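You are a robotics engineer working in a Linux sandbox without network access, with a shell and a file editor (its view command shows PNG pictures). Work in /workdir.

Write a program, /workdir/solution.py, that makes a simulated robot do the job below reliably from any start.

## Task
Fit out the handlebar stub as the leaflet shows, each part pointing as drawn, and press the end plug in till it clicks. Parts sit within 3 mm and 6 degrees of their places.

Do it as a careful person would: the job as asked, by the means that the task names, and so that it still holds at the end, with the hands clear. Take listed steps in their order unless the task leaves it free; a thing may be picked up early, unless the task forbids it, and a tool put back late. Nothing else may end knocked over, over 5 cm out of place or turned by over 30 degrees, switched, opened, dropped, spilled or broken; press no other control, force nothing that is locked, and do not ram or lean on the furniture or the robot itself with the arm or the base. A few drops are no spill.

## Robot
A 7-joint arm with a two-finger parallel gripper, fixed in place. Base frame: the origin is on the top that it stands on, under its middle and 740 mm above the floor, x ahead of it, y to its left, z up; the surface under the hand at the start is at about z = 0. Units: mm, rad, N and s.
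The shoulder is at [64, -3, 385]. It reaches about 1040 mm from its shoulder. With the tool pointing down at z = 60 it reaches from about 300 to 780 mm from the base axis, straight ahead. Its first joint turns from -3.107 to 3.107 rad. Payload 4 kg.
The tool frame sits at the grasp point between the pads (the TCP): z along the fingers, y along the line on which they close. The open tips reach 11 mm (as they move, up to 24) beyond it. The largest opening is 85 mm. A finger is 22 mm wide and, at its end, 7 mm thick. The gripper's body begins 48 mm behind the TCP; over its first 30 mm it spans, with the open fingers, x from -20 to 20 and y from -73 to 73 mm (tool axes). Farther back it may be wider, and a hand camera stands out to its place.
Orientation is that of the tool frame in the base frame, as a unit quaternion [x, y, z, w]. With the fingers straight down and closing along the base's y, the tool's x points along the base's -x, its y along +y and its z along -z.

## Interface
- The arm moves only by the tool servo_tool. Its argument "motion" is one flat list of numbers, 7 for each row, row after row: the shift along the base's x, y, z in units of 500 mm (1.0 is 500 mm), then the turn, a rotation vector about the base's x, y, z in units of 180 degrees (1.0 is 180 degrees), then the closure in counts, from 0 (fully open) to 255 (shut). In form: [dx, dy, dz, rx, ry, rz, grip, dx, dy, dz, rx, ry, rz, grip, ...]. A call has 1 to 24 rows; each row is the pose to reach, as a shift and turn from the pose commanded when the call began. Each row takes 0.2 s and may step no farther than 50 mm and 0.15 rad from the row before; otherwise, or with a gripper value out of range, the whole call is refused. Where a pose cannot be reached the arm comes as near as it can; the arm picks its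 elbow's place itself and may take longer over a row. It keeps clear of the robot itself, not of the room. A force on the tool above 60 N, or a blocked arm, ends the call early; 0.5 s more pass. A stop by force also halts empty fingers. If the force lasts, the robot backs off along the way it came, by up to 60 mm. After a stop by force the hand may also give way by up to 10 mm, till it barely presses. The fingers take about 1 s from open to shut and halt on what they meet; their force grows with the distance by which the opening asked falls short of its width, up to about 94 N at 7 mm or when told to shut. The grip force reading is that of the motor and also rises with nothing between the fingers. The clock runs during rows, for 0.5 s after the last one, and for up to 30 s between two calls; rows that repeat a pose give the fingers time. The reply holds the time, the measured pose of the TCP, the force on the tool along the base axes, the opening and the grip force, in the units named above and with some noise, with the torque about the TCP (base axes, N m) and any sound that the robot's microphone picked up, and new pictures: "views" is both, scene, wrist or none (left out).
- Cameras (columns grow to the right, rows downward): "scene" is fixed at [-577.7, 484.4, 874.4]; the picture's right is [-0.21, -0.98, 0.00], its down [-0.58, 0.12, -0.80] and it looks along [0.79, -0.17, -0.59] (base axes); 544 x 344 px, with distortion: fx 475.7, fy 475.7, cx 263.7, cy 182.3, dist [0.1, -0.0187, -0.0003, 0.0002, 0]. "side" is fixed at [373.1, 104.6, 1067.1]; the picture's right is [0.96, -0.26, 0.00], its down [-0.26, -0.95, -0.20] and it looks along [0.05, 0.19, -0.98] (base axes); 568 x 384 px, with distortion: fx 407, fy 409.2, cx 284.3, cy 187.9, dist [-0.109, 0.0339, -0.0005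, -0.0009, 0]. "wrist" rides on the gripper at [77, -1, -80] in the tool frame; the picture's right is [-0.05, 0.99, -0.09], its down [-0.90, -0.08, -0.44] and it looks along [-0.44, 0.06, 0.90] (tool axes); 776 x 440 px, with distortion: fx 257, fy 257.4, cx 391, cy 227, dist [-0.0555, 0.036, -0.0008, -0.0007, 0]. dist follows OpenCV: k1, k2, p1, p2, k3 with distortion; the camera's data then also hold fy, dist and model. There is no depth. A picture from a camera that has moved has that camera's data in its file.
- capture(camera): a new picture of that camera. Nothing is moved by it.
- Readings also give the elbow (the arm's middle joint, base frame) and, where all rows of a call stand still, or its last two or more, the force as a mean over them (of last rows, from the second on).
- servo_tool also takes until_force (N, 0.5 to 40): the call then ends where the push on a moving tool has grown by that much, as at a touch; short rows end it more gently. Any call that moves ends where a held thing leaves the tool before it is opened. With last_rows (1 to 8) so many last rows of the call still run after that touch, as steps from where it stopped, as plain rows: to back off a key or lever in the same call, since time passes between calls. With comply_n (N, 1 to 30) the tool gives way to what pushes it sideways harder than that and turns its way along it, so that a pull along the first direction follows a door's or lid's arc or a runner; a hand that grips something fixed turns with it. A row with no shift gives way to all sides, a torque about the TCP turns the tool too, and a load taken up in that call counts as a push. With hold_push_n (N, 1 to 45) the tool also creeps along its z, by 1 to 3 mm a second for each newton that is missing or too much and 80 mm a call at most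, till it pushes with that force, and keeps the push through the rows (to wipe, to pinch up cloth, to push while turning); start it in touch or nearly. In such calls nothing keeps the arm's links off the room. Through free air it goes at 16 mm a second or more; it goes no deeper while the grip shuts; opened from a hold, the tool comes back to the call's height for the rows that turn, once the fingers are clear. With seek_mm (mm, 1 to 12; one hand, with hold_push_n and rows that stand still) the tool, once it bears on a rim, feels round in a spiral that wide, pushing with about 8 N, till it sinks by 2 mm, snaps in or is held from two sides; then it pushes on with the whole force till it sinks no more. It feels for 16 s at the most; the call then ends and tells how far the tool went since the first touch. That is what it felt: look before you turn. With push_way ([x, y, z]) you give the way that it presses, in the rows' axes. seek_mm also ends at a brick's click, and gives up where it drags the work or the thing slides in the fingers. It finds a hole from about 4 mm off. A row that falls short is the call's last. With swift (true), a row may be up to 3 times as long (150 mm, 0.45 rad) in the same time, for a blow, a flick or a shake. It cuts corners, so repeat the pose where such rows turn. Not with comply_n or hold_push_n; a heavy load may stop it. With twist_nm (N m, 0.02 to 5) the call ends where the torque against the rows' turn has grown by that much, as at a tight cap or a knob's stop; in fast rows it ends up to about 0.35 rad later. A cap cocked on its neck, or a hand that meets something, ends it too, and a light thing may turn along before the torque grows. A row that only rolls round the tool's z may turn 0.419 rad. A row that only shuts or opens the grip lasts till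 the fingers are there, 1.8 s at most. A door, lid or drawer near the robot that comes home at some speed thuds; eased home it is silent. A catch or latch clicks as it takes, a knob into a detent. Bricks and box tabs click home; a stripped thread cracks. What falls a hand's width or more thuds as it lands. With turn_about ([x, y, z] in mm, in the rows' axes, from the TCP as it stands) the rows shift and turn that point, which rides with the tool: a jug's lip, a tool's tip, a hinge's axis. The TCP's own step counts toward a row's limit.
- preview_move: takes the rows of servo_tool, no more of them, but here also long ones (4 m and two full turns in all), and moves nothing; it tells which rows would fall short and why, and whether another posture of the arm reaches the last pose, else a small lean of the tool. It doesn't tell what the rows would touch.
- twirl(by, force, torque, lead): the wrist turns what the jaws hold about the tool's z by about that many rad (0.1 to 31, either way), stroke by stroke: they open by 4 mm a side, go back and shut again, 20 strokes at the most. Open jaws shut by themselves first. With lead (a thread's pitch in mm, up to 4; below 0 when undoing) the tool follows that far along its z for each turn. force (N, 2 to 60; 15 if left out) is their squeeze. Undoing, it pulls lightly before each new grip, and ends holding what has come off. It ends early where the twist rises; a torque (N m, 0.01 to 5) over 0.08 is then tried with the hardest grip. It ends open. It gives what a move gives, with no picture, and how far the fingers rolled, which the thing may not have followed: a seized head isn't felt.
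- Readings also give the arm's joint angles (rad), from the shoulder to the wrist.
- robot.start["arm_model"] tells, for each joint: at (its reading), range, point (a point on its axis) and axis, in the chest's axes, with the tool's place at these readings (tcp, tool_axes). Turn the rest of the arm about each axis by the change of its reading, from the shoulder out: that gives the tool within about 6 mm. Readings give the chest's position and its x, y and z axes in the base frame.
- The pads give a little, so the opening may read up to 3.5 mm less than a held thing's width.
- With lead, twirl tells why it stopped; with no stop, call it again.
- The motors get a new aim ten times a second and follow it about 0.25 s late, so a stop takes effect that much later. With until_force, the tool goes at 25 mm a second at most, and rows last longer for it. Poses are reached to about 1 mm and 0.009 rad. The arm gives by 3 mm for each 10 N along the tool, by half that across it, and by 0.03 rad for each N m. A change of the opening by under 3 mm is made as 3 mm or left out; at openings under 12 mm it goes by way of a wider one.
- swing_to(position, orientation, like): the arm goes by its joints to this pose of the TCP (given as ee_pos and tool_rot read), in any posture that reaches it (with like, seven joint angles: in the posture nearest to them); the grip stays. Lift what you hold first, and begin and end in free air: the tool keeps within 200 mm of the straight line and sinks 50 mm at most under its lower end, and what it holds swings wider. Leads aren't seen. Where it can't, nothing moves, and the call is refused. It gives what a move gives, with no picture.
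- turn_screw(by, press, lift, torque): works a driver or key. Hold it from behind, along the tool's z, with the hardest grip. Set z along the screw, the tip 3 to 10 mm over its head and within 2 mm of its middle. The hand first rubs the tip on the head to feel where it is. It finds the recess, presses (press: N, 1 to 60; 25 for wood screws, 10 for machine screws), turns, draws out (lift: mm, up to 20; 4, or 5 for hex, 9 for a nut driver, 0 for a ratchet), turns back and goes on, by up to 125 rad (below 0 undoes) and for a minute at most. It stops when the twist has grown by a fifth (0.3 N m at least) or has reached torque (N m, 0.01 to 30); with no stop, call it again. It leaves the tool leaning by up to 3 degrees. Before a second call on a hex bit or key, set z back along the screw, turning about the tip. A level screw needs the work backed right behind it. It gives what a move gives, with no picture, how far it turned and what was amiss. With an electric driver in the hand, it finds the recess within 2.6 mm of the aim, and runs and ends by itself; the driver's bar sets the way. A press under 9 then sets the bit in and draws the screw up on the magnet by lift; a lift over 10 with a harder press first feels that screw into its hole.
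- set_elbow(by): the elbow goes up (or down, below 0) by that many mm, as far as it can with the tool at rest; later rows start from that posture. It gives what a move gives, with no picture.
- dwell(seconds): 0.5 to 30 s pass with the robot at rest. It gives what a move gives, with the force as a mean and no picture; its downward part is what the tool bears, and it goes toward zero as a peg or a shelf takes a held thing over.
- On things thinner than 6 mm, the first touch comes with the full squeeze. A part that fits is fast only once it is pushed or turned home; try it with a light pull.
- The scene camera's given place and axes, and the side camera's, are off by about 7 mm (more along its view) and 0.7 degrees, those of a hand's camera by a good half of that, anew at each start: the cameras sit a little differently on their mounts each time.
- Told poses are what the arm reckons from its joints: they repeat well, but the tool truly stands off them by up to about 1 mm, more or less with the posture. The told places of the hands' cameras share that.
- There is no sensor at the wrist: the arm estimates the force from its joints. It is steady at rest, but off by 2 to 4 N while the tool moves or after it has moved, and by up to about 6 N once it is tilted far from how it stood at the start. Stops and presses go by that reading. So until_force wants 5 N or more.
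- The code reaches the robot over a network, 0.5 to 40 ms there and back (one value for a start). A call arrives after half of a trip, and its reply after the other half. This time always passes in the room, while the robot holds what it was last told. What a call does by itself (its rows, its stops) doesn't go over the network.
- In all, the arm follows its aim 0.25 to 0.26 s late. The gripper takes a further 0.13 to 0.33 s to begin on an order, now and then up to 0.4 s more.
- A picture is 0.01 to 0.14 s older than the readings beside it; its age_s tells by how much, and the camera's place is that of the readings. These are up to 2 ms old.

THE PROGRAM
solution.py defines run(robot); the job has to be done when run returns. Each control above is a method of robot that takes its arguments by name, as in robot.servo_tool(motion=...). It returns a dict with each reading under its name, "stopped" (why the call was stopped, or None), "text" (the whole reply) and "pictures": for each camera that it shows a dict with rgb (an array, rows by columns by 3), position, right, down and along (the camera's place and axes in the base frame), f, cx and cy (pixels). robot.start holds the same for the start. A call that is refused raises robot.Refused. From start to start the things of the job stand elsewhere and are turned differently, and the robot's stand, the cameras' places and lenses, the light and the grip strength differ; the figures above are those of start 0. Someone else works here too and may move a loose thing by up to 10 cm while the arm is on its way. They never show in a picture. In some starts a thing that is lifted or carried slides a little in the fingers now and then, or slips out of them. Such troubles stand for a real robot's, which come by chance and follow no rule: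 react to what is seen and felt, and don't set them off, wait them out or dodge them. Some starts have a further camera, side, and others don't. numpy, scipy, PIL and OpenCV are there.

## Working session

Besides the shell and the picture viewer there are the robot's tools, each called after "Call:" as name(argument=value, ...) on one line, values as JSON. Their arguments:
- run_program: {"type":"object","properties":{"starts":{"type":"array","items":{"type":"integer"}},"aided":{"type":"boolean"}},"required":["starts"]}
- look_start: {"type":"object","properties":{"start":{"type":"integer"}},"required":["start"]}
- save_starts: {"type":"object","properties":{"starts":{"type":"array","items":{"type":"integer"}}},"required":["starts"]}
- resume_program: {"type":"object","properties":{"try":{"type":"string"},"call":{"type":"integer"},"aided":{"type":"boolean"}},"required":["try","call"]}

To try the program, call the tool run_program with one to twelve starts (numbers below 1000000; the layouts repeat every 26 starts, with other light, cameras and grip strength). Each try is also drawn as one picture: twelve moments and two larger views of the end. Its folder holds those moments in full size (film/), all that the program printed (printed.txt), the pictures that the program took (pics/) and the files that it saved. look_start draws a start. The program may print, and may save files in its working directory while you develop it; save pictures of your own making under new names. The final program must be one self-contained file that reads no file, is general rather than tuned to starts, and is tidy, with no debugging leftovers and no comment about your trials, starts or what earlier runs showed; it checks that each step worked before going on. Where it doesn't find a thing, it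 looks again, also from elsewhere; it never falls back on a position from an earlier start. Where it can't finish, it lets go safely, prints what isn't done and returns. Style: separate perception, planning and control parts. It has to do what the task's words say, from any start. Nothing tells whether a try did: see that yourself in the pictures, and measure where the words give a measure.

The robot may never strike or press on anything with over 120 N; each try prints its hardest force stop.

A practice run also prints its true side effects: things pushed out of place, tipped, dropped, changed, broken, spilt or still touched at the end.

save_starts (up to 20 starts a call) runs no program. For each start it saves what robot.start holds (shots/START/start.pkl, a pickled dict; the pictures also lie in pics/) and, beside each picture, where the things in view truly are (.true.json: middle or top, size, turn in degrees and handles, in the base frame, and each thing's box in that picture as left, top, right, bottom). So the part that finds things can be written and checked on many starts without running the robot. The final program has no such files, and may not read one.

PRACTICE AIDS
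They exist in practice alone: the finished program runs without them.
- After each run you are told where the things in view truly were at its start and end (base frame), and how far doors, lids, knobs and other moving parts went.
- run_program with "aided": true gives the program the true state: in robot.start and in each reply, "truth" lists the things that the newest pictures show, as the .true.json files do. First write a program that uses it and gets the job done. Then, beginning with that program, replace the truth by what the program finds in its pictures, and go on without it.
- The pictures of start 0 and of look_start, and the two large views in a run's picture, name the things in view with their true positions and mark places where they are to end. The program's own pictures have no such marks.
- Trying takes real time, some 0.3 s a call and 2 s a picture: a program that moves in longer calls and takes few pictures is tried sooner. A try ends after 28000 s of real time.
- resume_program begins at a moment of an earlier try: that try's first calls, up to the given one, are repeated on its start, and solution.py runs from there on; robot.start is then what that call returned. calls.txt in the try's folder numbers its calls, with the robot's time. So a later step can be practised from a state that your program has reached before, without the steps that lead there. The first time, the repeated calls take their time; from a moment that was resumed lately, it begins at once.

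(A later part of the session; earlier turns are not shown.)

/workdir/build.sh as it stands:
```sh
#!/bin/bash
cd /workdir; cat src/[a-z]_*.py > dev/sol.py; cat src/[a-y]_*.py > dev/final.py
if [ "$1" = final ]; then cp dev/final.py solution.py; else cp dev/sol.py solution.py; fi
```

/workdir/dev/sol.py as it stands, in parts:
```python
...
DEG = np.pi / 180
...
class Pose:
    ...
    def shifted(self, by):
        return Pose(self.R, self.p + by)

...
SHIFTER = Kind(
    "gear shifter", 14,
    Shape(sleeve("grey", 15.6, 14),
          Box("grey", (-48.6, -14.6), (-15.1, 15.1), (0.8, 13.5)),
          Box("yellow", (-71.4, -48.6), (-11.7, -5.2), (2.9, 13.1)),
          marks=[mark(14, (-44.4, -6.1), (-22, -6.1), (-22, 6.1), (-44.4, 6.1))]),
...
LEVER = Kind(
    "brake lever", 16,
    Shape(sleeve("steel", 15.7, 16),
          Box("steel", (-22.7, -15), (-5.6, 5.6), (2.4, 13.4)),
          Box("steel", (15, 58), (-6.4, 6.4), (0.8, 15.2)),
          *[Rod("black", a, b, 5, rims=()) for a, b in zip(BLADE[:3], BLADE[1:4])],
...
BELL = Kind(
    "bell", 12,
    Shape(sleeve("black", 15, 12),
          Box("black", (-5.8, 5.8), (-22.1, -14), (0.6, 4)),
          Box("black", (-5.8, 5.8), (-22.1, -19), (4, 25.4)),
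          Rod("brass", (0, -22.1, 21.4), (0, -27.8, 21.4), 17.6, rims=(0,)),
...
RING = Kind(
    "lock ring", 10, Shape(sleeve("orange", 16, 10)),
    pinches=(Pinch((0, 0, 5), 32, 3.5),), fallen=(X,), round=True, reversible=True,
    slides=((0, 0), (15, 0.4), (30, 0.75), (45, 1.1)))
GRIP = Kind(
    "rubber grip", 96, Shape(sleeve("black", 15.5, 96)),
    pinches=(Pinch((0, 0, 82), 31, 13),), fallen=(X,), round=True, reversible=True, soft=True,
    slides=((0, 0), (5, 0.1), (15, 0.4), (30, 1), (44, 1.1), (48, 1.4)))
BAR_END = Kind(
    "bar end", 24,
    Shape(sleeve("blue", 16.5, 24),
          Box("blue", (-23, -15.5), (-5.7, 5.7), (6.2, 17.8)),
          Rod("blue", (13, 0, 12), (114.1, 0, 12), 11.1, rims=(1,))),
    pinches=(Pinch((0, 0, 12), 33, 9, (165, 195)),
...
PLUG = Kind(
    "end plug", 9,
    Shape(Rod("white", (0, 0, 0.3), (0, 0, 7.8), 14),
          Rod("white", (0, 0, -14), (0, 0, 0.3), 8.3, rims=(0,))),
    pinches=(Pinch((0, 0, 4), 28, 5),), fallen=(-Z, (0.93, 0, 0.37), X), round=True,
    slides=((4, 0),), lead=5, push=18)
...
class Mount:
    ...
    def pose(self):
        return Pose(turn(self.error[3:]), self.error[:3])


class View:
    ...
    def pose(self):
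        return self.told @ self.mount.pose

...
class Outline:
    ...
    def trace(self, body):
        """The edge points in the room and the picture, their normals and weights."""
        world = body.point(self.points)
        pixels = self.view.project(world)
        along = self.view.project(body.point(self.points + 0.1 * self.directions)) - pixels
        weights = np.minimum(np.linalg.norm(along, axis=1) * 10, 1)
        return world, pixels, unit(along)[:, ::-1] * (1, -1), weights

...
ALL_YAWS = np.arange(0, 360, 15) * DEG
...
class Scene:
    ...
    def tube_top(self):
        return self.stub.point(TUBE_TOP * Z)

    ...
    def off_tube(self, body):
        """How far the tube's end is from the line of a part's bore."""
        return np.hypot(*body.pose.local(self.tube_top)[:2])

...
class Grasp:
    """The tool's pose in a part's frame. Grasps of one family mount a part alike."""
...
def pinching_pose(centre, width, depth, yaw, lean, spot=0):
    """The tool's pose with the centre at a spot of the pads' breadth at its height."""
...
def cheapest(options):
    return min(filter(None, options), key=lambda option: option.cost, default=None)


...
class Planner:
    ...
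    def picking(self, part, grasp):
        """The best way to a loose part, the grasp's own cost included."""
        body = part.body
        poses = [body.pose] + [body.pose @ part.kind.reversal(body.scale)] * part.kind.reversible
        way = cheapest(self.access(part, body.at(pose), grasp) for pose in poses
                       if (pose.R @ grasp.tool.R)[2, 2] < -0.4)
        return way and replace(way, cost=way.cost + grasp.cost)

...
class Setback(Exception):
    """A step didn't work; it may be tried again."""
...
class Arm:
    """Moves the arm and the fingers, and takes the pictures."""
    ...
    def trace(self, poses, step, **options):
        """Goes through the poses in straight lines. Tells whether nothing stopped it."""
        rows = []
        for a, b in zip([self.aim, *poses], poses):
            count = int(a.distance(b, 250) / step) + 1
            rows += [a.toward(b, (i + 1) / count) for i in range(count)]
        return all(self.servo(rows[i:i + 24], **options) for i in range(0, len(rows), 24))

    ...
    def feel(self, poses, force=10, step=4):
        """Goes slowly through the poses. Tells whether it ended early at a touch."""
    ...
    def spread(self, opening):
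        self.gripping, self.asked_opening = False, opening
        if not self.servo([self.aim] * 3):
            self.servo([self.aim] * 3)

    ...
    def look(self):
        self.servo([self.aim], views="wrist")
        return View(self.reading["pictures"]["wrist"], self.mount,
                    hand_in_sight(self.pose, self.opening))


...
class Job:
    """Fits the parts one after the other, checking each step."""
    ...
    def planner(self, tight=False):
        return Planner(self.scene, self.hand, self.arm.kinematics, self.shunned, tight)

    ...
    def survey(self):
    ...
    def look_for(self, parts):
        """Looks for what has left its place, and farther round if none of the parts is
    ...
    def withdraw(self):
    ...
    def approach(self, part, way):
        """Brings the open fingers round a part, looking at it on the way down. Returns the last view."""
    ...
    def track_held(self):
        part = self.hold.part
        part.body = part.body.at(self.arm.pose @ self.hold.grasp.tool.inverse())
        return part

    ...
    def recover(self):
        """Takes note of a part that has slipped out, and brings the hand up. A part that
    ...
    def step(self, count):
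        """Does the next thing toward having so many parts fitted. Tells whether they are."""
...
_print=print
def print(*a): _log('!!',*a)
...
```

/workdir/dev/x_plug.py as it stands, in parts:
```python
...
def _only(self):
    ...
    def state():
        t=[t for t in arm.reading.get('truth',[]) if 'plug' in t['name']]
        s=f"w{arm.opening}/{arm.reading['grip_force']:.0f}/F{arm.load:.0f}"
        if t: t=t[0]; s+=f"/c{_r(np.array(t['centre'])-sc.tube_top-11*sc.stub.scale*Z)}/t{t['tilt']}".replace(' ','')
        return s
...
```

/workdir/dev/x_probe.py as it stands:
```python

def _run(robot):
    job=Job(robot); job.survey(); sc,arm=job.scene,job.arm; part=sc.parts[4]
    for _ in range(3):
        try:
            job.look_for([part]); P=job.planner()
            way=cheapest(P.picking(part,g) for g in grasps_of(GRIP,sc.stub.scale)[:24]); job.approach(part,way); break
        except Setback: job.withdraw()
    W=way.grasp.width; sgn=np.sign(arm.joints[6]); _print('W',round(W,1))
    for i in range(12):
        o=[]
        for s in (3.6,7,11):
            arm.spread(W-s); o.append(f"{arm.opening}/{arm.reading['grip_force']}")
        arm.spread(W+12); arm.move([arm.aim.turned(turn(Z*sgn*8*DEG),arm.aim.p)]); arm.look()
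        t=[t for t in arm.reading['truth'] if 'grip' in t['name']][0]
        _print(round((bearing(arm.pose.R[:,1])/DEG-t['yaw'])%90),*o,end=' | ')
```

```bash
cd /workdir; for f in dev/x_grip{2,3,4,5,6,7,8,9,10,11}.py dev/x_wall.py dev/x_wall2.py dev/x_probe.py dev/x_cycle.py; do echo "== $f"; grep -i "^#\|^MODES\|^[A-Z]*=\|inside\|bore" $f | grep -v LEAFLET | cut -c1-160 | head -4; done; ls dev/x_*; sed -n 172,238p src/b_models.py
```

```text
== dev/x_grip2.py
== dev/x_grip3.py
LEANS=[0]
== dev/x_grip4.py
== dev/x_grip5.py
== dev/x_grip6.py
EASE=(2.4,1.9,2.4,1.9,2.9,1.5)
== dev/x_grip7.py
EASE=(3.0,2.4,3.0,2.4,3.4)
== dev/x_grip8.py
MODES=(('hook',5),('tap',5),('hook',7.5),('hook',5),('hard',25))
== dev/x_grip9.py
MODES=(2.8,3.3,2.4,4.5,2.8,3.3)
== dev/x_grip10.py
MODES=((6.3,3.1,-1),(4.5,1.4),(6.3,3.1,-1),(4.5,1.4),(6.3,3.1,-1),(4.5,1.4),(5.7,2.6,-1),(4.8,1.7))
== dev/x_grip11.py
MODES=(('hook',25),('tap',25),('wedge',25),('hook',10),('wedge',10))
== dev/x_wall.py
# (lean, chord, squeeze)
MODES=((40,15,7),(30,16,7),(45,17,3),(20,17,7),(-35,16,7))
    inner=np.sqrt((BORE*scale)**2-chord**2/4); outer=15.5*scale; l=lean*DEG
== dev/x_wall2.py
# (lean, chord, asked opening)
MODES=((40,15,0.3),(40,15,0),(40,15,3),(40,11,0.3),(40,8,0.3),(40,18,0.3),(20,15,0.3),(-35,15,0.3),(40,13,2),(40,15,0.3))
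    inner=np.sqrt((BORE*scale)**2-chord**2/4); outer=15.5*scale; l=lean*DEG
== dev/x_probe.py
== dev/x_cycle.py
COUNT=6
dev/x_cycle.py
dev/x_deep.py
dev/x_drop.py
dev/x_ease.py
dev/x_grip.py
dev/x_grip10.py
dev/x_grip11.py
dev/x_grip2.py
dev/x_grip3.py
dev/x_grip4.py
dev/x_grip5.py
dev/x_grip6.py
dev/x_grip7.py
dev/x_grip8.py
dev/x_grip9.py
dev/x_low.py
dev/x_plug.py
dev/x_probe.py
dev/x_rock.py
dev/x_wall.py
dev/x_wall2.py
dev/x_wall3.py
dev/x_wring.py

OPENINGS, COUNTS = (0, 13.1, 31.9, 52.1, 69.5, 85.2), (255, 215, 160, 100, 50, 0)
PAD_WIDTH, PAD_LENGTH = 22, 37.5
PAD_MIDDLE = Pose(p=14 * Z)
OPEN_PAD_EDGES = np.vstack([
    line_samples(*np.multiply(line, (1, side, 1)), pitch) for side in (-1, 1) for *line, pitch in [
        ((-11, 42.6, -22), (-11, 42.6, 6), 1), ((-6, 42.6, 11), (6, 42.6, 11), 1),
        ((9.6, 44, 9.6), (9.6, 48.5, 9.6), 0.3), ((11, 44, -26.5), (11, 49, -26.5), 0.5),
        ((9, 42.6, -26.5), (-9, 42.6, -26.5), 2)]])


def finger_reach(opening):
    """How far the finger tips stand beyond the TCP: they swing on links."""
    return 24 - 57.15 + np.sqrt(57.15 ** 2 - (opening / 2 - 6.2) ** 2)


def link(a, b, width, thickness):
    """A bar of a finger's linkage between two (y, z) places of the tool frame."""
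    a, b = np.array([0, *a]), np.array([0, *b])
    slant = turn(X * np.arctan2(a[1] - b[1], b[2] - a[2]))
    return Box("black", (-width / 2, width / 2), (-thickness / 2, thickness / 2),
               (-4, np.linalg.norm(b - a) + 4), Pose(slant, a))


def finger_solids(opening):
    tip, y = finger_reach(opening), opening / 2
    knee = np.interp(opening, (13, 85), (56, 63)), np.interp(opening, (13, 85), (-63, -84))
    solids = []
    for side in (-1, 1):
        solids += [
            Box("black", (-11, 11), (side * y, side * (y + 7)), (tip - PAD_LENGTH, tip)),
            Box("black", (-7.5, 7.5), (side * (y + 6), side * (y + 13)), (tip - 42, tip - 4.5)),
            link((side * (y + 7.5), tip - 45), (side * (y + 24), tip - 48), 27, 13),
            link((side * (y + 7), tip - 45), (side * 12.7, -76), 37, 12),
            link((side * (y + 25), tip - 48), (side * knee[0], knee[1]), 39, 12),
            link((side * 30, -84), (side * knee[0], knee[1]), 20, 20)]
    return solids


PALM = (Box("black", (-16, 16), (-24, 24), (-70, -48)),
        Box("black", (-18, 18), (-42, 42), (-100, -66)),
        Rod("black", (0, 0, -97), (0, 0, -250), 39))


def hand_in_sight(tool, opening):
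    """What the hand's camera sees of the hand."""
    return Body(Shape(*finger_solids(opening), *PALM), tool)


class Hand:
    """The gripper with its camera, whose pose is given, in the tool frame."""

    def __init__(self, camera):
        self.wrist = Shape(*PALM,
                           Rod("white", (0, 0, -245), (0, 0, -350), 52),
                           Box("black", (-55, -33), (-18, 18), (-116, -79)),
                           Box("white", (30, 77), (-47, 47), (-162, -136)),
                           Box("black", (-13, 13), (-13, 13), (-27, -1), camera),
                           Rod("black", (35, 0, -117), camera((0, 0, -18)), 7))

    @lru_cache(64)
    def pieces(self, opening):
        """Pads, links and wrist, each with the distance that it keeps from things."""
        fingers = finger_solids(opening)
        pads = fingers[0], fingers[len(fingers) // 2]
        return ((Shape(*pads), 1), (Shape(*[s for s in fingers if s not in pads]), 3),
                (self.wrist, 6))
```

```bash
cd /workdir; sed -n 118,166p src/h_plan.py; sed -n 214,330p src/h_plan.py
```

```text
def viewpoints(kinematics, place, looks):
    """The tool's poses for those of the looks that the arm can take."""
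    poses = []
    for side, out, height in looks:
        yaw = bearing(place - kinematics.shoulder) + side * DEG
        tool = Pose(tool_turn(yaw, -out / 16 * DEG), place + out * heading(yaw) + height * Z)
        poses.append(kinematics.drawn_in(tool))
    return [p for p in poses if kinematics.reaches(p) and kinematics.strain(kinematics.posture(p)) < 1]


LEANS = range(-55, 46, 5)


@dataclass(frozen=True, eq=False)
class Grasp:
    """The tool's pose in a part's frame. Grasps of one family mount a part alike."""

    tool: Pose
    width: float
    cost: float = 0.0
    family: tuple = ()
    by_wall: bool = False

    @property
    def spot(self):
        return self.tool(PAD_MIDDLE.p)


def pinching_pose(centre, width, depth, yaw, lean, spot=0):
    """The tool's pose with the centre at a spot of the pads' breadth at its height."""
    side, slope = (1 if lean >= 0 else -1), max(np.tan(abs(lean)), 1e-6)
    far = max(-depth / slope, depth * slope - PAD_WIDTH / np.cos(lean))
    corner = centre - depth * Z - side * np.interp(spot, (-1, 1), (far, depth * slope)) * heading(yaw)
    rotation = tool_turn(yaw, lean)
    return Pose(rotation, corner - rotation @ (side * PAD_WIDTH / 2, 0, finger_reach(width)))


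@lru_cache(16)
def grasps_of(kind, scale):
    """All grasps of an upright part, the best first."""
    found = [Grasp(pinching_pose(np.multiply(p.centre, scale), p.width * scale,
                                 (p.depth + 1.5) * scale - 1.5, yaw * DEG, lean * DEG, spot),
                   p.width * scale, p.cost + abs(lean - p.lean) / (50 if lean > 0 else 35) + abs(spot),
                   (p, lean, 0 if kind.round else yaw, spot))
             for p in kind.pinches for yaw in p.yaws for lean in LEANS for spot in p.spots]
    return sorted(found, key=lambda grasp: grasp.cost)


@dataclass(frozen=True)
class Release:
    """How a part is let go over the origin of a level top, and how it then comes to lie."""

    held: Pose
    lying: Pose
    cost: float


def best_release(kind, scale, grasp, hand):
    """The release that leaves a part most nearly upright after the shortest fall."""
    shape, away, best = kind.shape, -grasp.tool.R[:, 2], None
    middle, axis = shape.middle * scale, unit(np.cross(away, Z))
    pieces = [(middle - grasp.tool(piece.corners), distance) for spare in (0, 9)
              for piece, distance in hand.pieces(round(grasp.width + spare))]
    for tilt in np.arange(0, angle_between(away, Z) + DEG, 5 * DEG):
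        held = turn(axis * tilt)
        height = max(shape.standing_height(held[2]) * scale + 0.3,
                     *[(arms @ held[2]).max() + distance for arms, distance in pieces])
        fall = height - shape.standing_height(held[2]) * scale
        if best is None or best.cost > 0.3 + fall / 4:
            rest = max((shape.settled(*turn(axis * (tilt + doubt))[2].round(2)) for doubt in (0, 10 * DEG)),
                       key=kind.tilt) if tilt else Z
            rest = Z if rest[2] > 0.99 else rest
            low = shape.standing_height(rest) * scale + 0.3
            best = cheapest([best, Release(
                Pose(held, height * Z) @ Pose(p=-middle),
                Pose(turn_onto(held @ rest, Z) @ held, low * Z) @ Pose(p=-middle),
                0.3 * (tilt > 0) + fall / 4 + (height - low) / 12 + 4 * kind.tilt(rest))])
    return best


@dataclass(eq=False)
class Access:
    """A way for the hand to a body: poses from the grasp up to where the arm may swing."""

    body: Body
    grasp: Grasp
    opening: float
    poses: list
    cost: float
    blockers: list

    def at_height(self, height):
        x, y, z = np.transpose([pose.p for pose in self.poses])
        return Pose(self.poses[0].R, (np.interp(height, z, x), np.interp(height, z, y), height))

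    def stretch(self, start, end):
        """The poses on the way from one height of the tool to another."""
        passed = [pose for pose in self.poses if (pose.p[2] - start) * (pose.p[2] - end) < 0]
        return passed[::-1 if end < start else 1] + [self.at_height(end)]

    def in_grasp(self, grasp):
        return replace(self, grasp=grasp, body=self.body.at(self.poses[0] @ grasp.tool.inverse()))

    def ending_at(self, tool):
        return replace(self, poses=[tool.shifted(pose.p - self.poses[0].p) for pose in self.poses])

    def passing(self, tool):
        return self.ending_at(tool.shifted(self.poses[0].p - self.at_height(tool.p[2]).p))


Purpose = Enum("Purpose", "MOUNT SHIFT DRAG STRAIGHTEN")


@dataclass
class Move:
    """Which part to take next, how to take it and how to put it on the stub or the top."""

    purpose: Purpose
    part: Part
    picking: Access
    placing: Access

    @property
    def cost(self):
        return self.picking.cost + self.placing.cost


def cheapest(options):
    return min(filter(None, options), key=lambda option: option.cost, default=None)


HEADROOM = 22


class Planner:
    """Chooses grasps and ways for the hand in the scene as it stands. A tight planner
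    keeps no margin from the things that aren't modelled, and would rather mount a part
    in an awkward grasp than clear another out of the way."""

    BLOCKED = 4.0

    def __init__(self, scene, hand, kinematics, shunned=(), tight=False):
        self.scene, self.hand, self.kinematics, self.shunned = scene, hand, kinematics, shunned
        margin = ndimage.minimum_filter if tight else ndimage.maximum_filter
        self.heights = margin(scene.relief.heights(scene.bodies()), 3)
        self.scale, self.swing_level = scene.stub.scale, scene.tube_top[2] + 70
        self.clearing_cost, self.reserved, self.known_sites = self.BLOCKED if tight else 1.8, [], {}

    def way_up(self, tool, body, straight, aside):
        """Poses from the tool's up to the swing level, or None if some are out of reach."""
        poses = [tool] + ([tool.shifted(aside + 50 * Z)] if aside.any() else [])
        rise = self.swing_level - min(body.bottom, tool.p[2] - 22)
        high = tool.shifted(aside + rise * Z)
        if not self.kinematics.reaches(high):
            poses.append(tool.shifted(aside + straight * Z))
        poses.append(self.kinematics.drawn_in(high))
        return poses if all(map(self.kinematics.reaches, poses)) else None

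    def arm_strain(self, postures):
        """The most strain in the postures; over 1 if the forearm nears the stub."""
        strain = 0
        for joints in postures:
            forearm = Rod("white", *self.kinematics.forward(joints)[1][[3, 5]], 75)
            strain = max(strain, self.kinematics.strain(joints),
```

```bash
cd /workdir; sed -n 330,500p src/h_plan.py
```

```text
            strain = max(strain, self.kinematics.strain(joints),
                         2 * (forearm.distance(self.scene.tube_top) < 0))
        return strain

    def over_relief(self, poses, opening):
        """Whether the hand stays above the top and what isn't modelled on it."""
        for shape, distance in self.hand.pieces(round(opening)):
            if poses[0](shape.corners)[:, 2].min() < self.scene.level + distance - 0.5:
                return False
            for pose in poses:
                points = pose(shape.skin(10))
                if (points[:, 2] < self.heights[self.scene.relief.index(points)]).any():
                    return False
        return True

    def clearance(self, poses, opening, body, carried=None):
        """The spare room between a body and the hand, with what it carries, on its way."""
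        shifts = np.vstack([np.linspace(a.p, b.p, 2 + int(np.linalg.norm(b.p - a.p) / 7))
                            for a, b in zip(poses, poses[1:])]) - poses[0].p
        pieces = [(Body(shape, poses[0]), d) for shape, d in self.hand.pieces(round(opening))]
        room = 20.0
        for piece, distance in pieces + ([(carried, None)] if carried else []):
            corners = piece.corners
            low, high = corners.min(0) + shifts.min(0) - 25, corners.max(0) + shifts.max(0) + 25
            points = body.skin[np.all((body.skin > low) & (body.skin < high), 1)]
            if len(points):
                if piece is carried:
                    distance = min(0, piece.shape.gap(piece.own(points)) - 4)
                passing = shifts[shifts[:, 2] <= points[:, 2].max() - low[2]]
                swept = piece.own((points - passing[:, None]).reshape(-1, 3))
                room = min(room, piece.shape.gap(swept) * piece.scale - distance)
        return room

    def access(self, part, body, grasp, on_stub=False, aslant=False):
        """The best way to a part's body in a grasp, or None. A leaning hand comes from
        above if it can or is to go along the tube, else along its fingers; aslant, it
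        prefers that."""
        tool = body.pose @ grasp.tool
        if not self.kinematics.reaches(tool) or any(tool.distance(p, 100) < 40 for p in self.shunned):
            return None
        straight = self.scene.tube_top[2] + 30 - body.bottom if on_stub else 60
        asides = [0 * Z]
        if tool.R[2, 2] > -0.97 and (aslant or not on_stub):
            asides.append(-50 * heading(bearing(tool.R[:, 2])))
        for aside in asides[::-1] if aslant else asides:
            poses = self.way_up(tool, body, straight, aside)
            if not poses:
                continue
            strain = self.arm_strain(self.kinematics.postures(
                Pose(tool.R, p) for p in np.linspace(poses[-1].p, tool.p, 4)))
            if strain <= 1 and (grasp.by_wall or self.clearance([tool, tool], grasp.width + 4, body) > -0.5):
                found = None
                for spare in (9,) if on_stub or grasp.by_wall else (18, 9):
                    option = Access(body, grasp, grasp.width + spare, poses,
                                    strain + 0.3 * aside.any() + 0.2 * (spare < 18), [])
                    found = cheapest([found, self.checked(option, part, on_stub)])
                    if found and found.cost < option.cost + 0.2 and not found.blockers:
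                        break
                if found:
                    return found
        return None

    def checked(self, access, part, on_stub):
        """The access with the cost of tight places and of loose parts in its way, or None."""
        poses, opening, body = access.poses, access.opening, access.body
        if (not self.over_relief(poses, opening)
                or not access.grasp.by_wall and self.clearance(poses, opening, body) < 0):
            return None
        tightest, blockers = 20, []
        for fixed in [self.scene.stub, *[p.body for p in self.scene.stack if p is not part], ROBOT_STAND]:
            room = self.clearance(poses, opening, fixed, None if on_stub else body)
            if room < (0 if on_stub else 2):
                return None
            tightest = tightest if on_stub else min(tightest, room)
        for other in self.scene.loose:
            if other is not part:
                room = self.clearance(poses, opening, other.body, body)
                if room < 2.5 or (on_stub and body.distance(other.body.skin).min() < 3):
                    blockers.append(other)
                else:
                    tightest = min(tightest, room)
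        clearing = len(blockers) * (self.clearing_cost if on_stub else self.BLOCKED)
        return replace(access, blockers=blockers, cost=access.cost + max(0, 10 - tightest) / 15 + clearing)

    def low_route(self, part, grasp, joints, source, goal):
        """Poses that carry a part from one way to another no higher than the things round
        it call for, or None. The arm would drop its elbow rather than roll its forearm far."""
        kinematics, relief, held = self.kinematics, self.scene.relief, part.body.at(grasp.tool.inverse())
        heights = np.maximum(self.heights, self.scene.level)
        for body in self.scene.bodies(part) + [ROBOT_STAND]:
            np.maximum.at(heights, relief.index(body.skin), body.skin[:, 2])
        heights = ndimage.maximum_filter(heights, 5) + HEADROOM
        skin = np.vstack([held.skin] + [shape.skin(10) for shape, _ in self.hand.pieces(round(grasp.width))])
        line = kinematics.line(joints, *(way.at_height(way.poses[0].p[2] + 50) for way in (source, goal)))
        places = np.array([pose.p for pose in line])
        lifts = [max(0, (heights[relief.index(points)] - points[:, 2]).max()) for points in (p(skin) for p in line)]
        needs = np.minimum(places[:, 2] + lifts, max(source.poses[-1].p[2], goal.poses[-1].p[2]))
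        levels = [needs[np.hypot(*(places - place).T[:2]) < 70].max() for place in places]
        route = [kinematics.drawn_in(pose.shifted((min(max(levels[:i + 1]), max(levels[i:])) - pose.p[2]) * Z))
                 for i, pose in enumerate(line)]
        if not all(kinematics.reaches(a) and np.hypot(*(a.p - b.p)[:2]) < 25 for a, b in zip(route, line)):
            return None
        postures = kinematics.postures(route, joints)
        return route if np.ptp(postures[:, 4]) < 2.1 and self.arm_strain(postures) <= 1 else None

    def picking(self, part, grasp):
        """The best way to a loose part, the grasp's own cost included."""
        body = part.body
        poses = [body.pose] + [body.pose @ part.kind.reversal(body.scale)] * part.kind.reversible
        way = cheapest(self.access(part, body.at(pose), grasp) for pose in poses
                       if (pose.R @ grasp.tool.R)[2, 2] < -0.4)
        return way and replace(way, cost=way.cost + grasp.cost)

    def mounting(self, part, grasp, yaws=None):
        """The best way to bring a part down the stub. Where the hand has no room, the
        part slides the last bit."""
        seat, best = self.scene.seat(part), None
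        for slide, cost in part.kind.slides:
            for yaw in yaws or (ALL_YAWS if part.kind.round else [0]):
                if best is None or best.cost > cost + 0.25:
                    body = seat.at(seat.pose @ Pose(turn(Z * yaw), slide * Z))
                    found = self.access(part, body, grasp, on_stub=True)
                    best = cheapest([best, found and replace(found, cost=found.cost + cost)])
        return best

    def mountings(self, part):
        """The ways to mount a part in its better grasps, the best first. A soft one is taken
        by its wall if its bore is as wide as a finger, but across at every third try."""
        ways, found = {}, []
        by_wall = part.kind.soft and 2 * BORE * self.scale > PAD_WIDTH - 0.15 and part.misfits % 3 < 2
        for grasp in (wall_grasps if by_wall else grasps_of)(part.kind, self.scale):
            if all(grasp.cost < way.grasp.cost + way.cost + 0.5 for way in found):
                if grasp.family not in ways:
                    ways[grasp.family] = self.mounting(part, grasp)
                if ways[grasp.family]:
                    found.append(ways[grasp.family].in_grasp(grasp))
        return sorted(found, key=lambda way: way.grasp.cost + way.cost)

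    def release(self, part, grasp):
        return best_release(part.kind, self.scale, grasp, self.hand)

    def righting_grasps(self, part, body):
        """The grasps of a fallen part, first those in which it can best be stood up.
        Spots at which that has been tried before come later."""
        def cost(grasp):
            tries = sum(np.linalg.norm(grasp.spot - other.spot) < 15 for other in part.tried)
            return grasp.cost + self.release(part, grasp).cost + tries

        return sorted((replace(grasp, cost=cost(grasp)) for grasp in fallen_grasps(part.kind, body)),
                      key=lambda grasp: grasp.cost)

    def handiness(self, part):
        """How free, how easy to reach and how far from the top's edges each place on it is;
        0 where there is no room."""
        scene, relief = self.scene, self.scene.relief
        free = np.isinf(self.heights)
        for body in scene.bodies(part) + [*map(scene.seat, scene.parts), ROBOT_STAND, *self.reserved]:
            free[relief.index(body.skin)] = False
        radius = np.linalg.norm((relief.places - self.kinematics.shoulder)[..., :2], axis=2)
        room, inland = relief.depth_in(free & relief.nearby), relief.depth_in(relief.top)
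        return (200 + np.minimum(room, 110) + inland / 4 - np.abs(radius - 510) / 4) * (room > 35)

    def roomy_places(self, part):
        """Places on the top for a part, the handiest first, and one near where it is."""
        places, score = self.scene.relief.places, self.handiness(part)
        peaks = (score == ndimage.maximum_filter(score, 11)) & (score > 0)
        near = (score - np.linalg.norm(places - part.body.middle, axis=2)).argmax()
        found = [*places[peaks][np.argsort(-score[peaks])[:5]], places.reshape(-1, 3)[near]]
        return [(x, y, self.scene.level) for x, y, _ in found]

    def sites(self, part, lying):
```

```bash
cd /workdir; cat > dev/x_inside.py <<'E'

MODES=((45,4.5,9),(45,4.5,13),(45,3.5,12),(45,5.5,9),(45,4.5,20))
LEAFLET_ORDER=(GRIP,SHIFTER,LEVER,BELL,RING,RING,BAR_END,PLUG)
object.__setattr__(GRIP,'slides',((160,0),))
def _only(self):
    self.survey(); sc=self.scene; arm=self.arm; part=sc.parts[0]; s=sc.stub.scale
    def state():
        arm.look(); t=[t for t in arm.reading.get('truth',[]) if 'grip' in t['name']]
        r=f"w{arm.opening}/{arm.reading['grip_force']:.0f}/F{arm.load:.0f}"
        if t: t=t[0]; r+=f"/z{t['centre'][2]-48*s-sc.level:.0f}/t{min(t['tilt'],180-t['tilt'])}/{t.get('size')}".replace(' ','')
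        return r
    for lean,depth,wide in MODES:
        T=[]
        try:
            self.look_for([part]); pl=self.planner()
            if not part.upright: break
            way=cheapest(pl.picking(part,Grasp(pinching_pose(96*s*Z,5,depth,yaw,lean*DEG),5,0,(),True)) for yaw in ALL_YAWS)
            way.opening=0
            self.approach(part,way); T.append(state())
            arm.spread(wide); T.append(state())
            arm.trace([arm.aim.shifted(4*Z)],1); T.append(state())
            arm.trace([arm.aim.shifted(8*Z)],3); T.append(state())
            arm.feel([arm.aim.shifted(-12*Z)],10,1)
            arm.spread(0); self.withdraw()
        except Setback as e:
            T.append(e); self.recover()
        _print((lean,depth,wide),*T)
Job.run=_only
E
./build.sh; cat dev/sol.py dev/x_inside.py > solution.py
```

```text
(no output)
```

Call:
run_program(starts=[66,52], aided=true)

```text
start 66: the program ran to its end; ended at 244 s after 128 calls; force stops 0; side effects: none; picture: runs/079_start66/film.png
truly, at the start (base frame, mm): gear shifter middle [711.0, 252.0, -2.0], turned -36.0 degrees; brake lever middle [326.0, 179.0, 41.0], turned 43.0 degrees; brass bell middle [502.0, 109.0, 10.0], turned 97.0 degrees; lock ring middle [444.0, 334.0, -3.0], turned -94.0 degrees; rubber grip middle [518.0, 180.0, 36.0], turned 146.0 degrees; lock ring middle [493.0, 341.0, -3.0], turned 126.0 degrees; blue bar end middle [556.0, -13.0, 3.0], turned 12.0 degrees; end plug middle [619.0, 287.0, 3.0], turned 110.0 degrees; brass thumb nut middle [166.0, 198.0, 100.0], turned 2.0 degrees; clamping flange middle [166.0, 198.0, 87.0], turned 2.0 degrees; felt wheel middle [166.0, 198.0, 74.0], turned 2.0 degrees; worn wheel middle [166.0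, 198.0, 56.0], turned 2.0 degrees; arbor shaft middle [166.0, 198.0, 53.0], turned 2.0 degrees; handlebar leaflet middle [535.0, 524.0, 134.0], turned 1.0 degrees
truly, at the end (base frame, mm): gear shifter middle [711.0, 252.0, -2.0], turned -36.0 degrees; brake lever middle [326.0, 179.0, 41.0], turned 43.0 degrees; brass bell middle [502.0, 109.0, 10.0], turned 97.0 degrees; lock ring middle [444.0, 334.0, -3.0], turned -94.0 degrees; rubber grip middle [517.0, 177.0, 36.0], turned 145.0 degrees; lock ring middle [493.0, 341.0, -3.0], turned 126.0 degrees; blue bar end middle [556.0, -13.0, 3.0], turned 12.0 degrees; end plug middle [619.0, 287.0, 3.0], turned 110.0 degrees; brass thumb nut middle [166.0, 198.0, 100.0], turned 2.0 degrees; clamping flange middle [166.0, 198.0, 87.0], turned 2.0 degrees; handlebar leaflet middle [535.0, 524.0, 134.0], turned 1.0 degrees
(45, 4.5, 9) w0.0/27/F1/z0/t0/[29.0,29.0,89.0] w9.6/0/F0/z0/t0/[29.0,29.0,89.0] w9.6/0/F-2/z4/t0/[29.0,29.0,89.0] w9.6/0/F-0/z12/t0/[29.0,29.0,89.0]
(45, 4.5, 13) w0.0/30/F-2/z0/t0/[29.0,29.0,89.0] w13.2/0/F-2/z1/t1/[29.0,29.0,89.0] w13.2/0/F-2/z4/t1/[29.0,29.0,89.0] w13.2/0/F-2/z12/t1/[29.0,29.0,89.0]
(45, 3.5, 12) w0.0/30/F0/z0/t0/[29.0,29.0,89.0] w12.0/0/F1/z1/t0/[29.0,29.0,89.0] w12.0/0/F-1/z4/t0/[29.0,29.0,89.0] w12.0/0/F-1/z12/t0/[29.0,29.0,89.0]
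(45, 5.5, 9) w0.0/29/F1/z0/t0/[29.0,29.0,89.0] w9.6/0/F1/z0/t0/[29.0,29.0,89.0] w9.6/0/F-1/z4/t0/[29.0,29.0,89.0] w9.6/0/F-3/z12/t0/[29.0,29.0,89.0]
(45, 4.5, 20) w0.0/0/F-2/z0/t0/[29.0,29.0,89.0] w21.1/0/F-2/z1/t1/[29.0,29.0,89.0] w21.1/0/F-2/z5/t1/[29.0,29.0,89.0] w21.1/0/F-3/z12/t1/[29.0,29.0,89.0]

start 52: the program ran to its end; ended at 238 s after 127 calls; force stops 0; side effects: none; picture: runs/079_start52/film.png
truly, at the start (base frame, mm): gear shifter middle [436.0, 219.0, 7.0], turned 64.0 degrees; brake lever middle [479.0, 441.0, 50.0], turned -68.0 degrees; brass bell middle [288.0, 412.0, 19.0], turned -139.0 degrees; lock ring middle [657.0, 321.0, 5.0], turned -64.0 degrees; rubber grip middle [143.0, 333.0, 45.0], turned 31.0 degrees; lock ring middle [538.0, 163.0, 5.0], turned 38.0 degrees; blue bar end middle [617.0, 238.0, 11.0], turned 12.0 degrees; end plug middle [382.0, 394.0, 11.0], turned -112.0 degrees; brass thumb nut middle [83.0, 282.0, 110.0], turned 6.0 degrees; clamping flange middle [83.0, 282.0, 97.0], turned 6.0 degrees; felt wheel middle [83.0, 282.0, 83.0], turned 6.0 degrees; worn wheel middle [83.0, 282.0, 65.0], turned 6.0 degrees; arbor shaft middle [83.0, 282.0, 62.0], turned 6.0 degrees; arbor leaflet middle [-68.0, 587.0, 136.0], turned 6.0 degrees; scrap tray middle [-51.0, 390.0, 13.0], turned -15.0 degrees
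truly, at the end (base frame, mm): gear shifter middle [436.0, 219.0, 7.0], turned 64.0 degrees; brake lever middle [479.0, 441.0, 50.0], turned -68.0 degrees; brass bell middle [288.0, 412.0, 19.0], turned -139.0 degrees; lock ring middle [657.0, 321.0, 5.0], turned -64.0 degrees; rubber grip middle [144.0, 333.0, 45.0], turned 31.0 degrees; lock ring middle [538.0, 163.0, 5.0], turned 38.0 degrees; blue bar end middle [617.0, 238.0, 11.0], turned 12.0 degrees; end plug middle [382.0, 394.0, 11.0], turned -112.0 degrees; brass thumb nut middle [83.0, 282.0, 110.0], turned 6.0 degrees; clamping flange middle [83.0, 282.0, 97.0], turned 6.0 degrees; felt wheel middle [83.0, 282.0, 83.0], turned 6.0 degrees; worn wheel middle [83.0, 282.0, 65.0], turned 6.0 degrees; arbor shaft middle [83.0, 282.0, 62.0], turned 6.0 degrees; scrap tray middle [-51.0, 390.0, 13.0], turned -15.0 degrees; arbor leaflet middle [-68.0, 587.0, 136.0], turned 6.0 degrees
(45, 4.5, 9) w0.0/68/F2/z0/t0/[30.0,30.0,91.0] w8.2/0/F2/z1/t1/[30.0,30.0,91.0] w8.2/0/F1/z5/t1/[30.0,30.0,91.0] w8.2/0/F-1/z13/t1/[30.0,30.0,91.0]
(45, 4.5, 13) w0.0/68/F3/z0/t0/[30.0,30.0,91.0] w12.9/0/F2/z0/t0/[30.0,30.0,91.0] w12.9/0/F1/z4/t0/[30.0,30.0,91.0] w12.9/0/F-0/z12/t0/[30.0,30.0,91.0]
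(45, 3.5, 12) w0.0/60/F3/z0/t0/[30.0,30.0,91.0] w11.9/0/F2/z0/t0/[30.0,30.0,91.0] w11.9/0/F1/z4/t0/[30.0,30.0,91.0] w11.9/0/F-0/z13/t0/[30.0,30.0,91.0]
(45, 5.5, 9) w0.0/69/F3/z0/t0/[30.0,30.0,91.0] w9.5/0/F3/z0/t0/[30.0,30.0,91.0] w9.5/0/F1/z4/t0/[30.0,30.0,91.0] w9.5/0/F-0/z12/t0/[30.0,30.0,91.0]
(45, 4.5, 20) w0.0/68/F2/z0/t0/[30.0,30.0,91.0] w20.7/0/F2/z1/t1/[30.0,30.0,91.0] w20.7/0/F1/z4/t1/[30.0,30.0,91.0] w20.7/0/F0/z12/t1/[30.0,30.0,91.0]
```

```bash
cd /workdir; grep -n "by_wall\|BY_WALL\|squashed\|SQUASHED\|\.soft\|misfits\|flattened\|held_width" src/*.py | cut -c1-170; grep -h "left the tool" runs/079*/log.txt | head -3
```

```text
src/a_geometry.py:315:    def flattened(self, across, share):
src/a_geometry.py:316:        """The shape as it looks when it is squashed to a share of its width."""
src/f_scene.py:35:    misfits: int = 0
src/f_scene.py:58:SQUASHED = replace(IN_HAND, jolt=(0, 0, 10, 0.05, 0.15, 0), least=0.4)
src/f_scene.py:59:BY_WALL = Play((1.5, 0.5, 1.5) + (1.5 * DEG,) * 3, IN_HAND.jolt)
src/h_plan.py:141:    by_wall: bool = False
src/h_plan.py:380:            if strain <= 1 and (grasp.by_wall or self.clearance([tool, tool], grasp.width + 4, body) > -0.5):
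src/h_plan.py:382:                for spare in (9,) if on_stub or grasp.by_wall else (18, 9):
src/h_plan.py:396:                or not access.grasp.by_wall and self.clearance(poses, opening, body) < 0):
src/h_plan.py:459:        by_wall = part.kind.soft and 2 * BORE * self.scale > PAD_WIDTH - 0.15 and part.misfits % 3 < 2
src/h_plan.py:460:        for grasp in (wall_grasps if by_wall else grasps_of)(part.kind, self.scale):
src/m_control.py:53:    def held_width(self):
src/p_job.py:27:    if not move.part.kind.soft or move.picking.grasp.by_wall:
src/p_job.py:29:    return LIGHT_GRIP if move.purpose is Purpose.MOUNT and move.part.misfits % 2 == 0 else SOFT_GRIP
src/p_job.py:43:    def squashed(self):
src/p_job.py:44:        return self.part.kind.soft and not self.grasp.by_wall
src/p_job.py:177:        if arm.pose.distance(self.way.poses[0], 0) > (0.7 if way.grasp.by_wall else 2):
src/p_job.py:194:        if way.grasp.by_wall:
src/p_job.py:204:            part.body, part.misfits = standing, part.misfits + 1
src/p_job.py:217:        play = BY_WALL if grasp.by_wall else IN_HAND
src/p_job.py:220:        if self.hold.squashed:
src/p_job.py:221:            shape = part.kind.shape.flattened(grasp.tool.R[:, 1], min(1, self.arm.held_width / grasp.width))
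src/p_job.py:222:            part.body, play = replace(part.body, shape=shape), SQUASHED
src/p_job.py:232:        if tool.distance(way.poses[0].shifted(higher * Z), 100) > (13 if way.grasp.by_wall else 7):
src/p_job.py:301:        """Wrings a squashed part on the tube's end in a light grip, at one spot after the other.
src/p_job.py:312:            if arm.held_width > width - 1.8:
src/p_job.py:315:        opened = arm.grip(width, *SOFT_GRIP) and arm.held_width > width - 2
src/p_job.py:324:        if self.hold.squashed:
src/p_job.py:328:        if part.kind.soft:
src/p_job.py:340:        for _ in range(10 if self.hold.squashed else 4):
src/p_job.py:357:        if not (self.coax_on if self.hold.squashed else self.thread_on)(rim):
src/p_job.py:358:            part.misfits += not self.hold.offers
src/p_job.py:370:        if (kind is PLUG or kind.soft) and start.p[2] > self.scene.tube_top[2] - 10:
src/p_job.py:418:        if self.hold and self.hold.squashed:
src/p_job.py:421:            self.hold.part.misfits += self.hold.offers > 0
src/p_job.py:458:                parts[0].misfits += 1
src/z_debug.py:47:    _log('    follow',{PUSHED:"pushed",SQUASHED:"pushed",STANDING:'top',LYING:'lying',IN_HAND:'hand',BY_WALL:'hand',ON_STUB:'stub'}[play],part.kind.name
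```

```bash
cd /workdir; cat > dev/x_inside2.py <<'E'

MODES=((45,5,14),(35,5,14),(45,5,22),(-45,5,14),(25,4.5,14),(45,5,30))
LEAFLET_ORDER=(GRIP,SHIFTER,LEVER,BELL,RING,RING,BAR_END,PLUG)
object.__setattr__(GRIP,'slides',((105,0),))
_n=[0]
def wall_grasps(kind,scale):
    lean,depth,wide=MODES[min(_n[0],len(MODES)-1)]
    return [Grasp(pinching_pose(96*scale*Z,5,depth,yaw,l*DEG),5,c,(l,),True) for c,l in ((0,lean),(3,45),(4,-35)) for yaw in ALL_YAWS]
def _only(self):
    self.survey(); sc=self.scene; arm=self.arm; T=[]; s=sc.stub.scale; inside=[False]
    def state(tag):
        t=[t for t in arm.reading.get('truth',[]) if 'grip' in t['name']]
        T.append(tag+(f"z{t[0]['centre'][2]-48*s-sc.tube_top[2]:.0f}/t{min(t[0]['tilt'],180-t[0]['tilt'])}" if t else 'gone'))
    sp=arm.spread
    def spread(o): inside[0]=False; sp(0 if o==14 else o)
    arm.spread=spread
    gr=arm.grip
    def grip(w,*a):
        if w!=5: return gr(w,*a)
        m=MODES[min(_n[0],len(MODES)-1)]; _n[0]+=1; T.append(m); T.append('lean%.0f'%(np.arccos(-arm.pose.R[2,2])/DEG))
        sp(m[2]); arm.gripping=inside[0]=True; return True
    arm.grip=grip
    Arm.squeeze=property(lambda a: 5 if inside[0] else a.reading['grip_force'])
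    self.confirm_shape=lambda v:None
    ch=self.confirm_hold
    def confirm(v,*a): state(''); ch(v,*a)
    self.confirm_hold=confirm
    pr=arm.press
    def press(*a,**k): T.append('seek'); pr(*a,**k)
    arm.press=press
    lg=self.let_go
    def let_go():
        if sc.off_tube(self.track_held().body)>30: return lg()
        arm.look(); state('ON'); self.hold.offers=0
        arm.trace([arm.aim.shifted((sc.tube_top[2]-self.track_held().body.pose.p[2]+8)*Z)],4)
        raise Setback('')
    self.let_go=let_go
    g=arm.wring
    def wring(c,d): g(c,d); T.append('u')
    arm.wring=wring
    for _ in range(30):
        try:
            if _n[0]>=len(MODES) and not self.hold: break
            if self.step(1): break
        except Impasse as e:
            _print(e); _n[0]+=1
        except Setback as e:
            print(*T,e); _print(*T,str(e)[:12]); T.clear()
    self.recover()
Job.run=_only
E
./build.sh; cat dev/sol.py dev/x_inside2.py | sed 's/ and 2 \* BORE \* self.scale > PAD_WIDTH - 0.15 and part.misfits % 3 < 2//' > solution.py; grep -n "by_wall = " solution.py
```

```text
1836:        by_wall = part.kind.soft
```

Call:
run_program(starts=[61,66,54,24], aided=true)

```text
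start 61: the program ran to its end; ended at 711 s after 300 calls; force stops 0; side effects: none; picture: runs/080_start61/film.png
truly, at the start (base frame, mm): gear shifter middle [670.0, 9.0, -2.0], turned -61.0 degrees; brake lever middle [633.0, 224.0, 40.0], turned 163.0 degrees; brass bell middle [593.0, 85.0, 10.0], turned 94.0 degrees; lock ring middle [805.0, 149.0, -4.0], turned 159.0 degrees; rubber grip middle [436.0, 208.0, 36.0], turned 177.0 degrees; lock ring middle [375.0, 252.0, -4.0], turned -128.0 degrees; blue bar end middle [497.0, 290.0, 3.0], turned 49.0 degrees; end plug middle [377.0, 116.0, 2.0], turned -33.0 degrees
truly, at the end (base frame, mm): gear shifter middle [670.0, 9.0, -2.0], turned -61.0 degrees; brake lever middle [633.0, 224.0, 40.0], turned 163.0 degrees; brass bell middle [593.0, 85.0, 10.0], turned 94.0 degrees; lock ring middle [805.0, 149.0, -4.0], turned 159.0 degrees; rubber grip middle [492.0, 183.0, 56.0], turned -24.0 degrees; lock ring middle [375.0, 252.0, -4.0], turned -128.0 degrees; blue bar end middle [497.0, 290.0, 3.0], turned 49.0 degrees; end plug middle [377.0, 116.0, 2.0], turned -33.0 degrees
(45, 5, 14) lean45 z21/t1 z4/t0 z-9/t1 ONz-63/t0 
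(35, 5, 14) lean35 z22/t1 z5/t0 seek z-2/t2 u u u u u u u u it stuck on 
(45, 5, 22) lean45 z22/t0 z5/t0 z-8/t1 ONz-62/t0 
(-45, 5, 14) lean45 z21/t2 z5/t4 seek z-1/t4 it isn't in 
(25, 4.5, 14) lean25 z22/t1 z5/t0 z-8/t1 ONz-63/t0 
(45, 5, 30) lean45 z22/t1 z5/t0 z-7/t1 ONz-63/t0

start 66: the program ran to its end; ended at 642 s after 273 calls; force stops 0; side effects: none; picture: runs/080_start66/film.png
truly, at the start (base frame, mm): gear shifter middle [711.0, 252.0, -2.0], turned -36.0 degrees; brake lever middle [326.0, 179.0, 41.0], turned 43.0 degrees; brass bell middle [502.0, 109.0, 10.0], turned 97.0 degrees; lock ring middle [444.0, 334.0, -3.0], turned -94.0 degrees; rubber grip middle [518.0, 180.0, 36.0], turned 146.0 degrees; lock ring middle [493.0, 341.0, -3.0], turned 126.0 degrees; blue bar end middle [556.0, -13.0, 3.0], turned 12.0 degrees; end plug middle [619.0, 287.0, 3.0], turned 110.0 degrees; brass thumb nut middle [166.0, 198.0, 100.0], turned 2.0 degrees; clamping flange middle [166.0, 198.0, 87.0], turned 2.0 degrees; felt wheel middle [166.0, 198.0, 74.0], turned 2.0 degrees; worn wheel middle [166.0, 198.0, 56.0], turned 2.0 degrees; arbor shaft middle [166.0, 198.0, 53.0], turned 2.0 degrees; handlebar leaflet middle [535.0, 524.0, 134.0], turned 1.0 degrees
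truly, at the end (base frame, mm): gear shifter middle [711.0, 252.0, -2.0], turned -36.0 degrees; brake lever middle [326.0, 179.0, 41.0], turned 43.0 degrees; brass bell middle [491.0, 114.0, 10.0], turned 88.0 degrees; lock ring middle [444.0, 334.0, -3.0], turned -94.0 degrees; rubber grip middle [630.0, 125.0, 36.0], turned -33.0 degrees; lock ring middle [493.0, 341.0, -3.0], turned 126.0 degrees; blue bar end middle [556.0, -13.0, 3.0], turned 12.0 degrees; end plug middle [619.0, 287.0, 3.0], turned 110.0 degrees
(45, 5, 14) lean45 z22/t1 z5/t0 z-8/t1 ONz-65/t0 
(35, 5, 14) lean35 z22/t1 z5/t0 z-7/t1 ONz-63/t0 
(45, 5, 22) lean45 z23/t1 z5/t1 z-7/t1 ONz-64/t0 
(-45, 5, 14) lean45 z-222/t90 z-222/t90 z-222/t90 it isn't in 
(25, 4.5, 14) lean25 z23/t1 z5/t2 z-6/t1 ONz-62/t0 
(45, 5, 30) lean45 z23/t2 z6/t0 z-6/t2 u u ONz-63/t0

start 54: the program ran to its end; ended at 777 s after 282 calls; force stops 0; side effects: none; picture: runs/080_start54/film.png
truly, at the start (base frame, mm): gear shifter middle [580.0, 274.0, -2.0], turned -47.0 degrees; brake lever middle [352.0, 162.0, 46.0], turned 43.0 degrees; brass bell middle [717.0, 334.0, 12.0], turned -171.0 degrees; lock ring middle [670.0, 104.0, -4.0], turned 131.0 degrees; rubber grip middle [336.0, 372.0, 41.0], turned -132.0 degrees; lock ring middle [496.0, 321.0, -4.0], turned -14.0 degrees; blue bar end middle [525.0, 144.0, 3.0], turned 110.0 degrees; end plug middle [246.0, 208.0, 3.0], turned -142.0 degrees; brass thumb nut middle [111.0, 275.0, 107.0], turned 4.0 degrees; clamping flange middle [111.0, 275.0, 93.0], turned 4.0 degrees; felt wheel middle [111.0, 275.0, 79.0], turned 4.0 degrees; worn wheel middle [111.0, 275.0, 60.0], turned 4.0 degrees; arbor leaflet middle [-29.0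, 586.0, 134.0], turned 4.0 degrees; arbor shaft middle [111.0, 275.0, 57.0], turned 4.0 degrees; scrap tray middle [-24.0, 364.0, 4.0], turned -2.0 degrees; new wheel middle [-49.0, 254.0, 0.0], turned -9.0 degrees
truly, at the end (base frame, mm): gear shifter middle [580.0, 274.0, -2.0], turned -47.0 degrees; brake lever middle [352.0, 162.0, 46.0], turned 43.0 degrees; brass bell middle [717.0, 334.0, 12.0], turned -171.0 degrees; lock ring middle [670.0, 104.0, -4.0], turned 131.0 degrees; rubber grip middle [400.0, 303.0, 64.0], turned 160.0 degrees; lock ring middle [496.0, 321.0, -4.0], turned -14.0 degrees; blue bar end middle [525.0, 144.0, 3.0], turned 110.0 degrees; end plug middle [246.0, 208.0, 3.0], turned -142.0 degrees; brass thumb nut middle [111.0, 275.0, 107.0], turned 4.0 degrees; clamping flange middle [111.0, 275.0, 93.0], turned 4.0 degrees; felt wheel middle [111.0, 275.0, 79.0], turned 4.0 degrees; worn wheel middle [111.0, 275.0, 60.0], turned 4.0 degrees
(45, 5, 14) lean45 z-214/t0 it isn't in 
(35, 5, 14) lean35 z21/t0 z5/t0 z-7/t1 ONz-81/t0 
(45, 5, 22) lean45 z22/t0 z4/t1 z-9/t1 ONz-83/t0 
it wasn't found on the top

start 24: the program ran to its end; ended at 549 s after 197 calls; force stops 0; side effects: none; picture: runs/080_start24/film.png
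truly, at the start (base frame, mm): gear shifter middle [640.0, 256.0, 3.0], turned 123.0 degrees; brake lever middle [354.0, 311.0, 52.0], turned 141.0 degrees; brass bell middle [762.0, 280.0, 17.0], turned -48.0 degrees; lock ring middle [568.0, 283.0, 1.0], turned 11.0 degrees; rubber grip middle [636.0, 192.0, 47.0], turned 0.0 degrees; lock ring middle [741.0, 183.0, 1.0], turned -127.0 degrees; blue bar end middle [446.0, 329.0, 9.0], turned -107.0 degrees; end plug middle [415.0, 225.0, 8.0], turned -45.0 degrees; brass thumb nut middle [219.0, 216.0, 100.0], turned -4.0 degrees; clamping flange middle [219.0, 216.0, 88.0], turned -4.0 degrees; felt wheel middle [219.0, 216.0, 75.0], turned -4.0 degrees
truly, at the end (base frame, mm): gear shifter middle [640.0, 256.0, 3.0], turned 123.0 degrees; brake lever middle [354.0, 311.0, 52.0], turned 141.0 degrees; brass bell middle [762.0, 280.0, 17.0], turned -48.0 degrees; lock ring middle [568.0, 283.0, 1.0], turned 11.0 degrees; rubber grip middle [509.0, 208.0, 71.0], turned 26.0 degrees; lock ring middle [741.0, 183.0, 1.0], turned -127.0 degrees; blue bar end middle [446.0, 329.0, 9.0], turned -107.0 degrees; end plug middle [415.0, 225.0, 8.0], turned -45.0 degrees; brass thumb nut middle [219.0, 216.0, 100.0], turned -4.0 degrees; clamping flange middle [219.0, 216.0, 88.0], turned -4.0 degrees; felt wheel middle [219.0, 216.0, 75.0], turned -4.0 degrees; worn wheel middle [219.0, 216.0, 58.0], turned -4.0 degrees
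(45, 5, 14) lean45 z21/t0 z3/t1 z-9/t2 ONz-90/t0 
it wasn't found on the top
```

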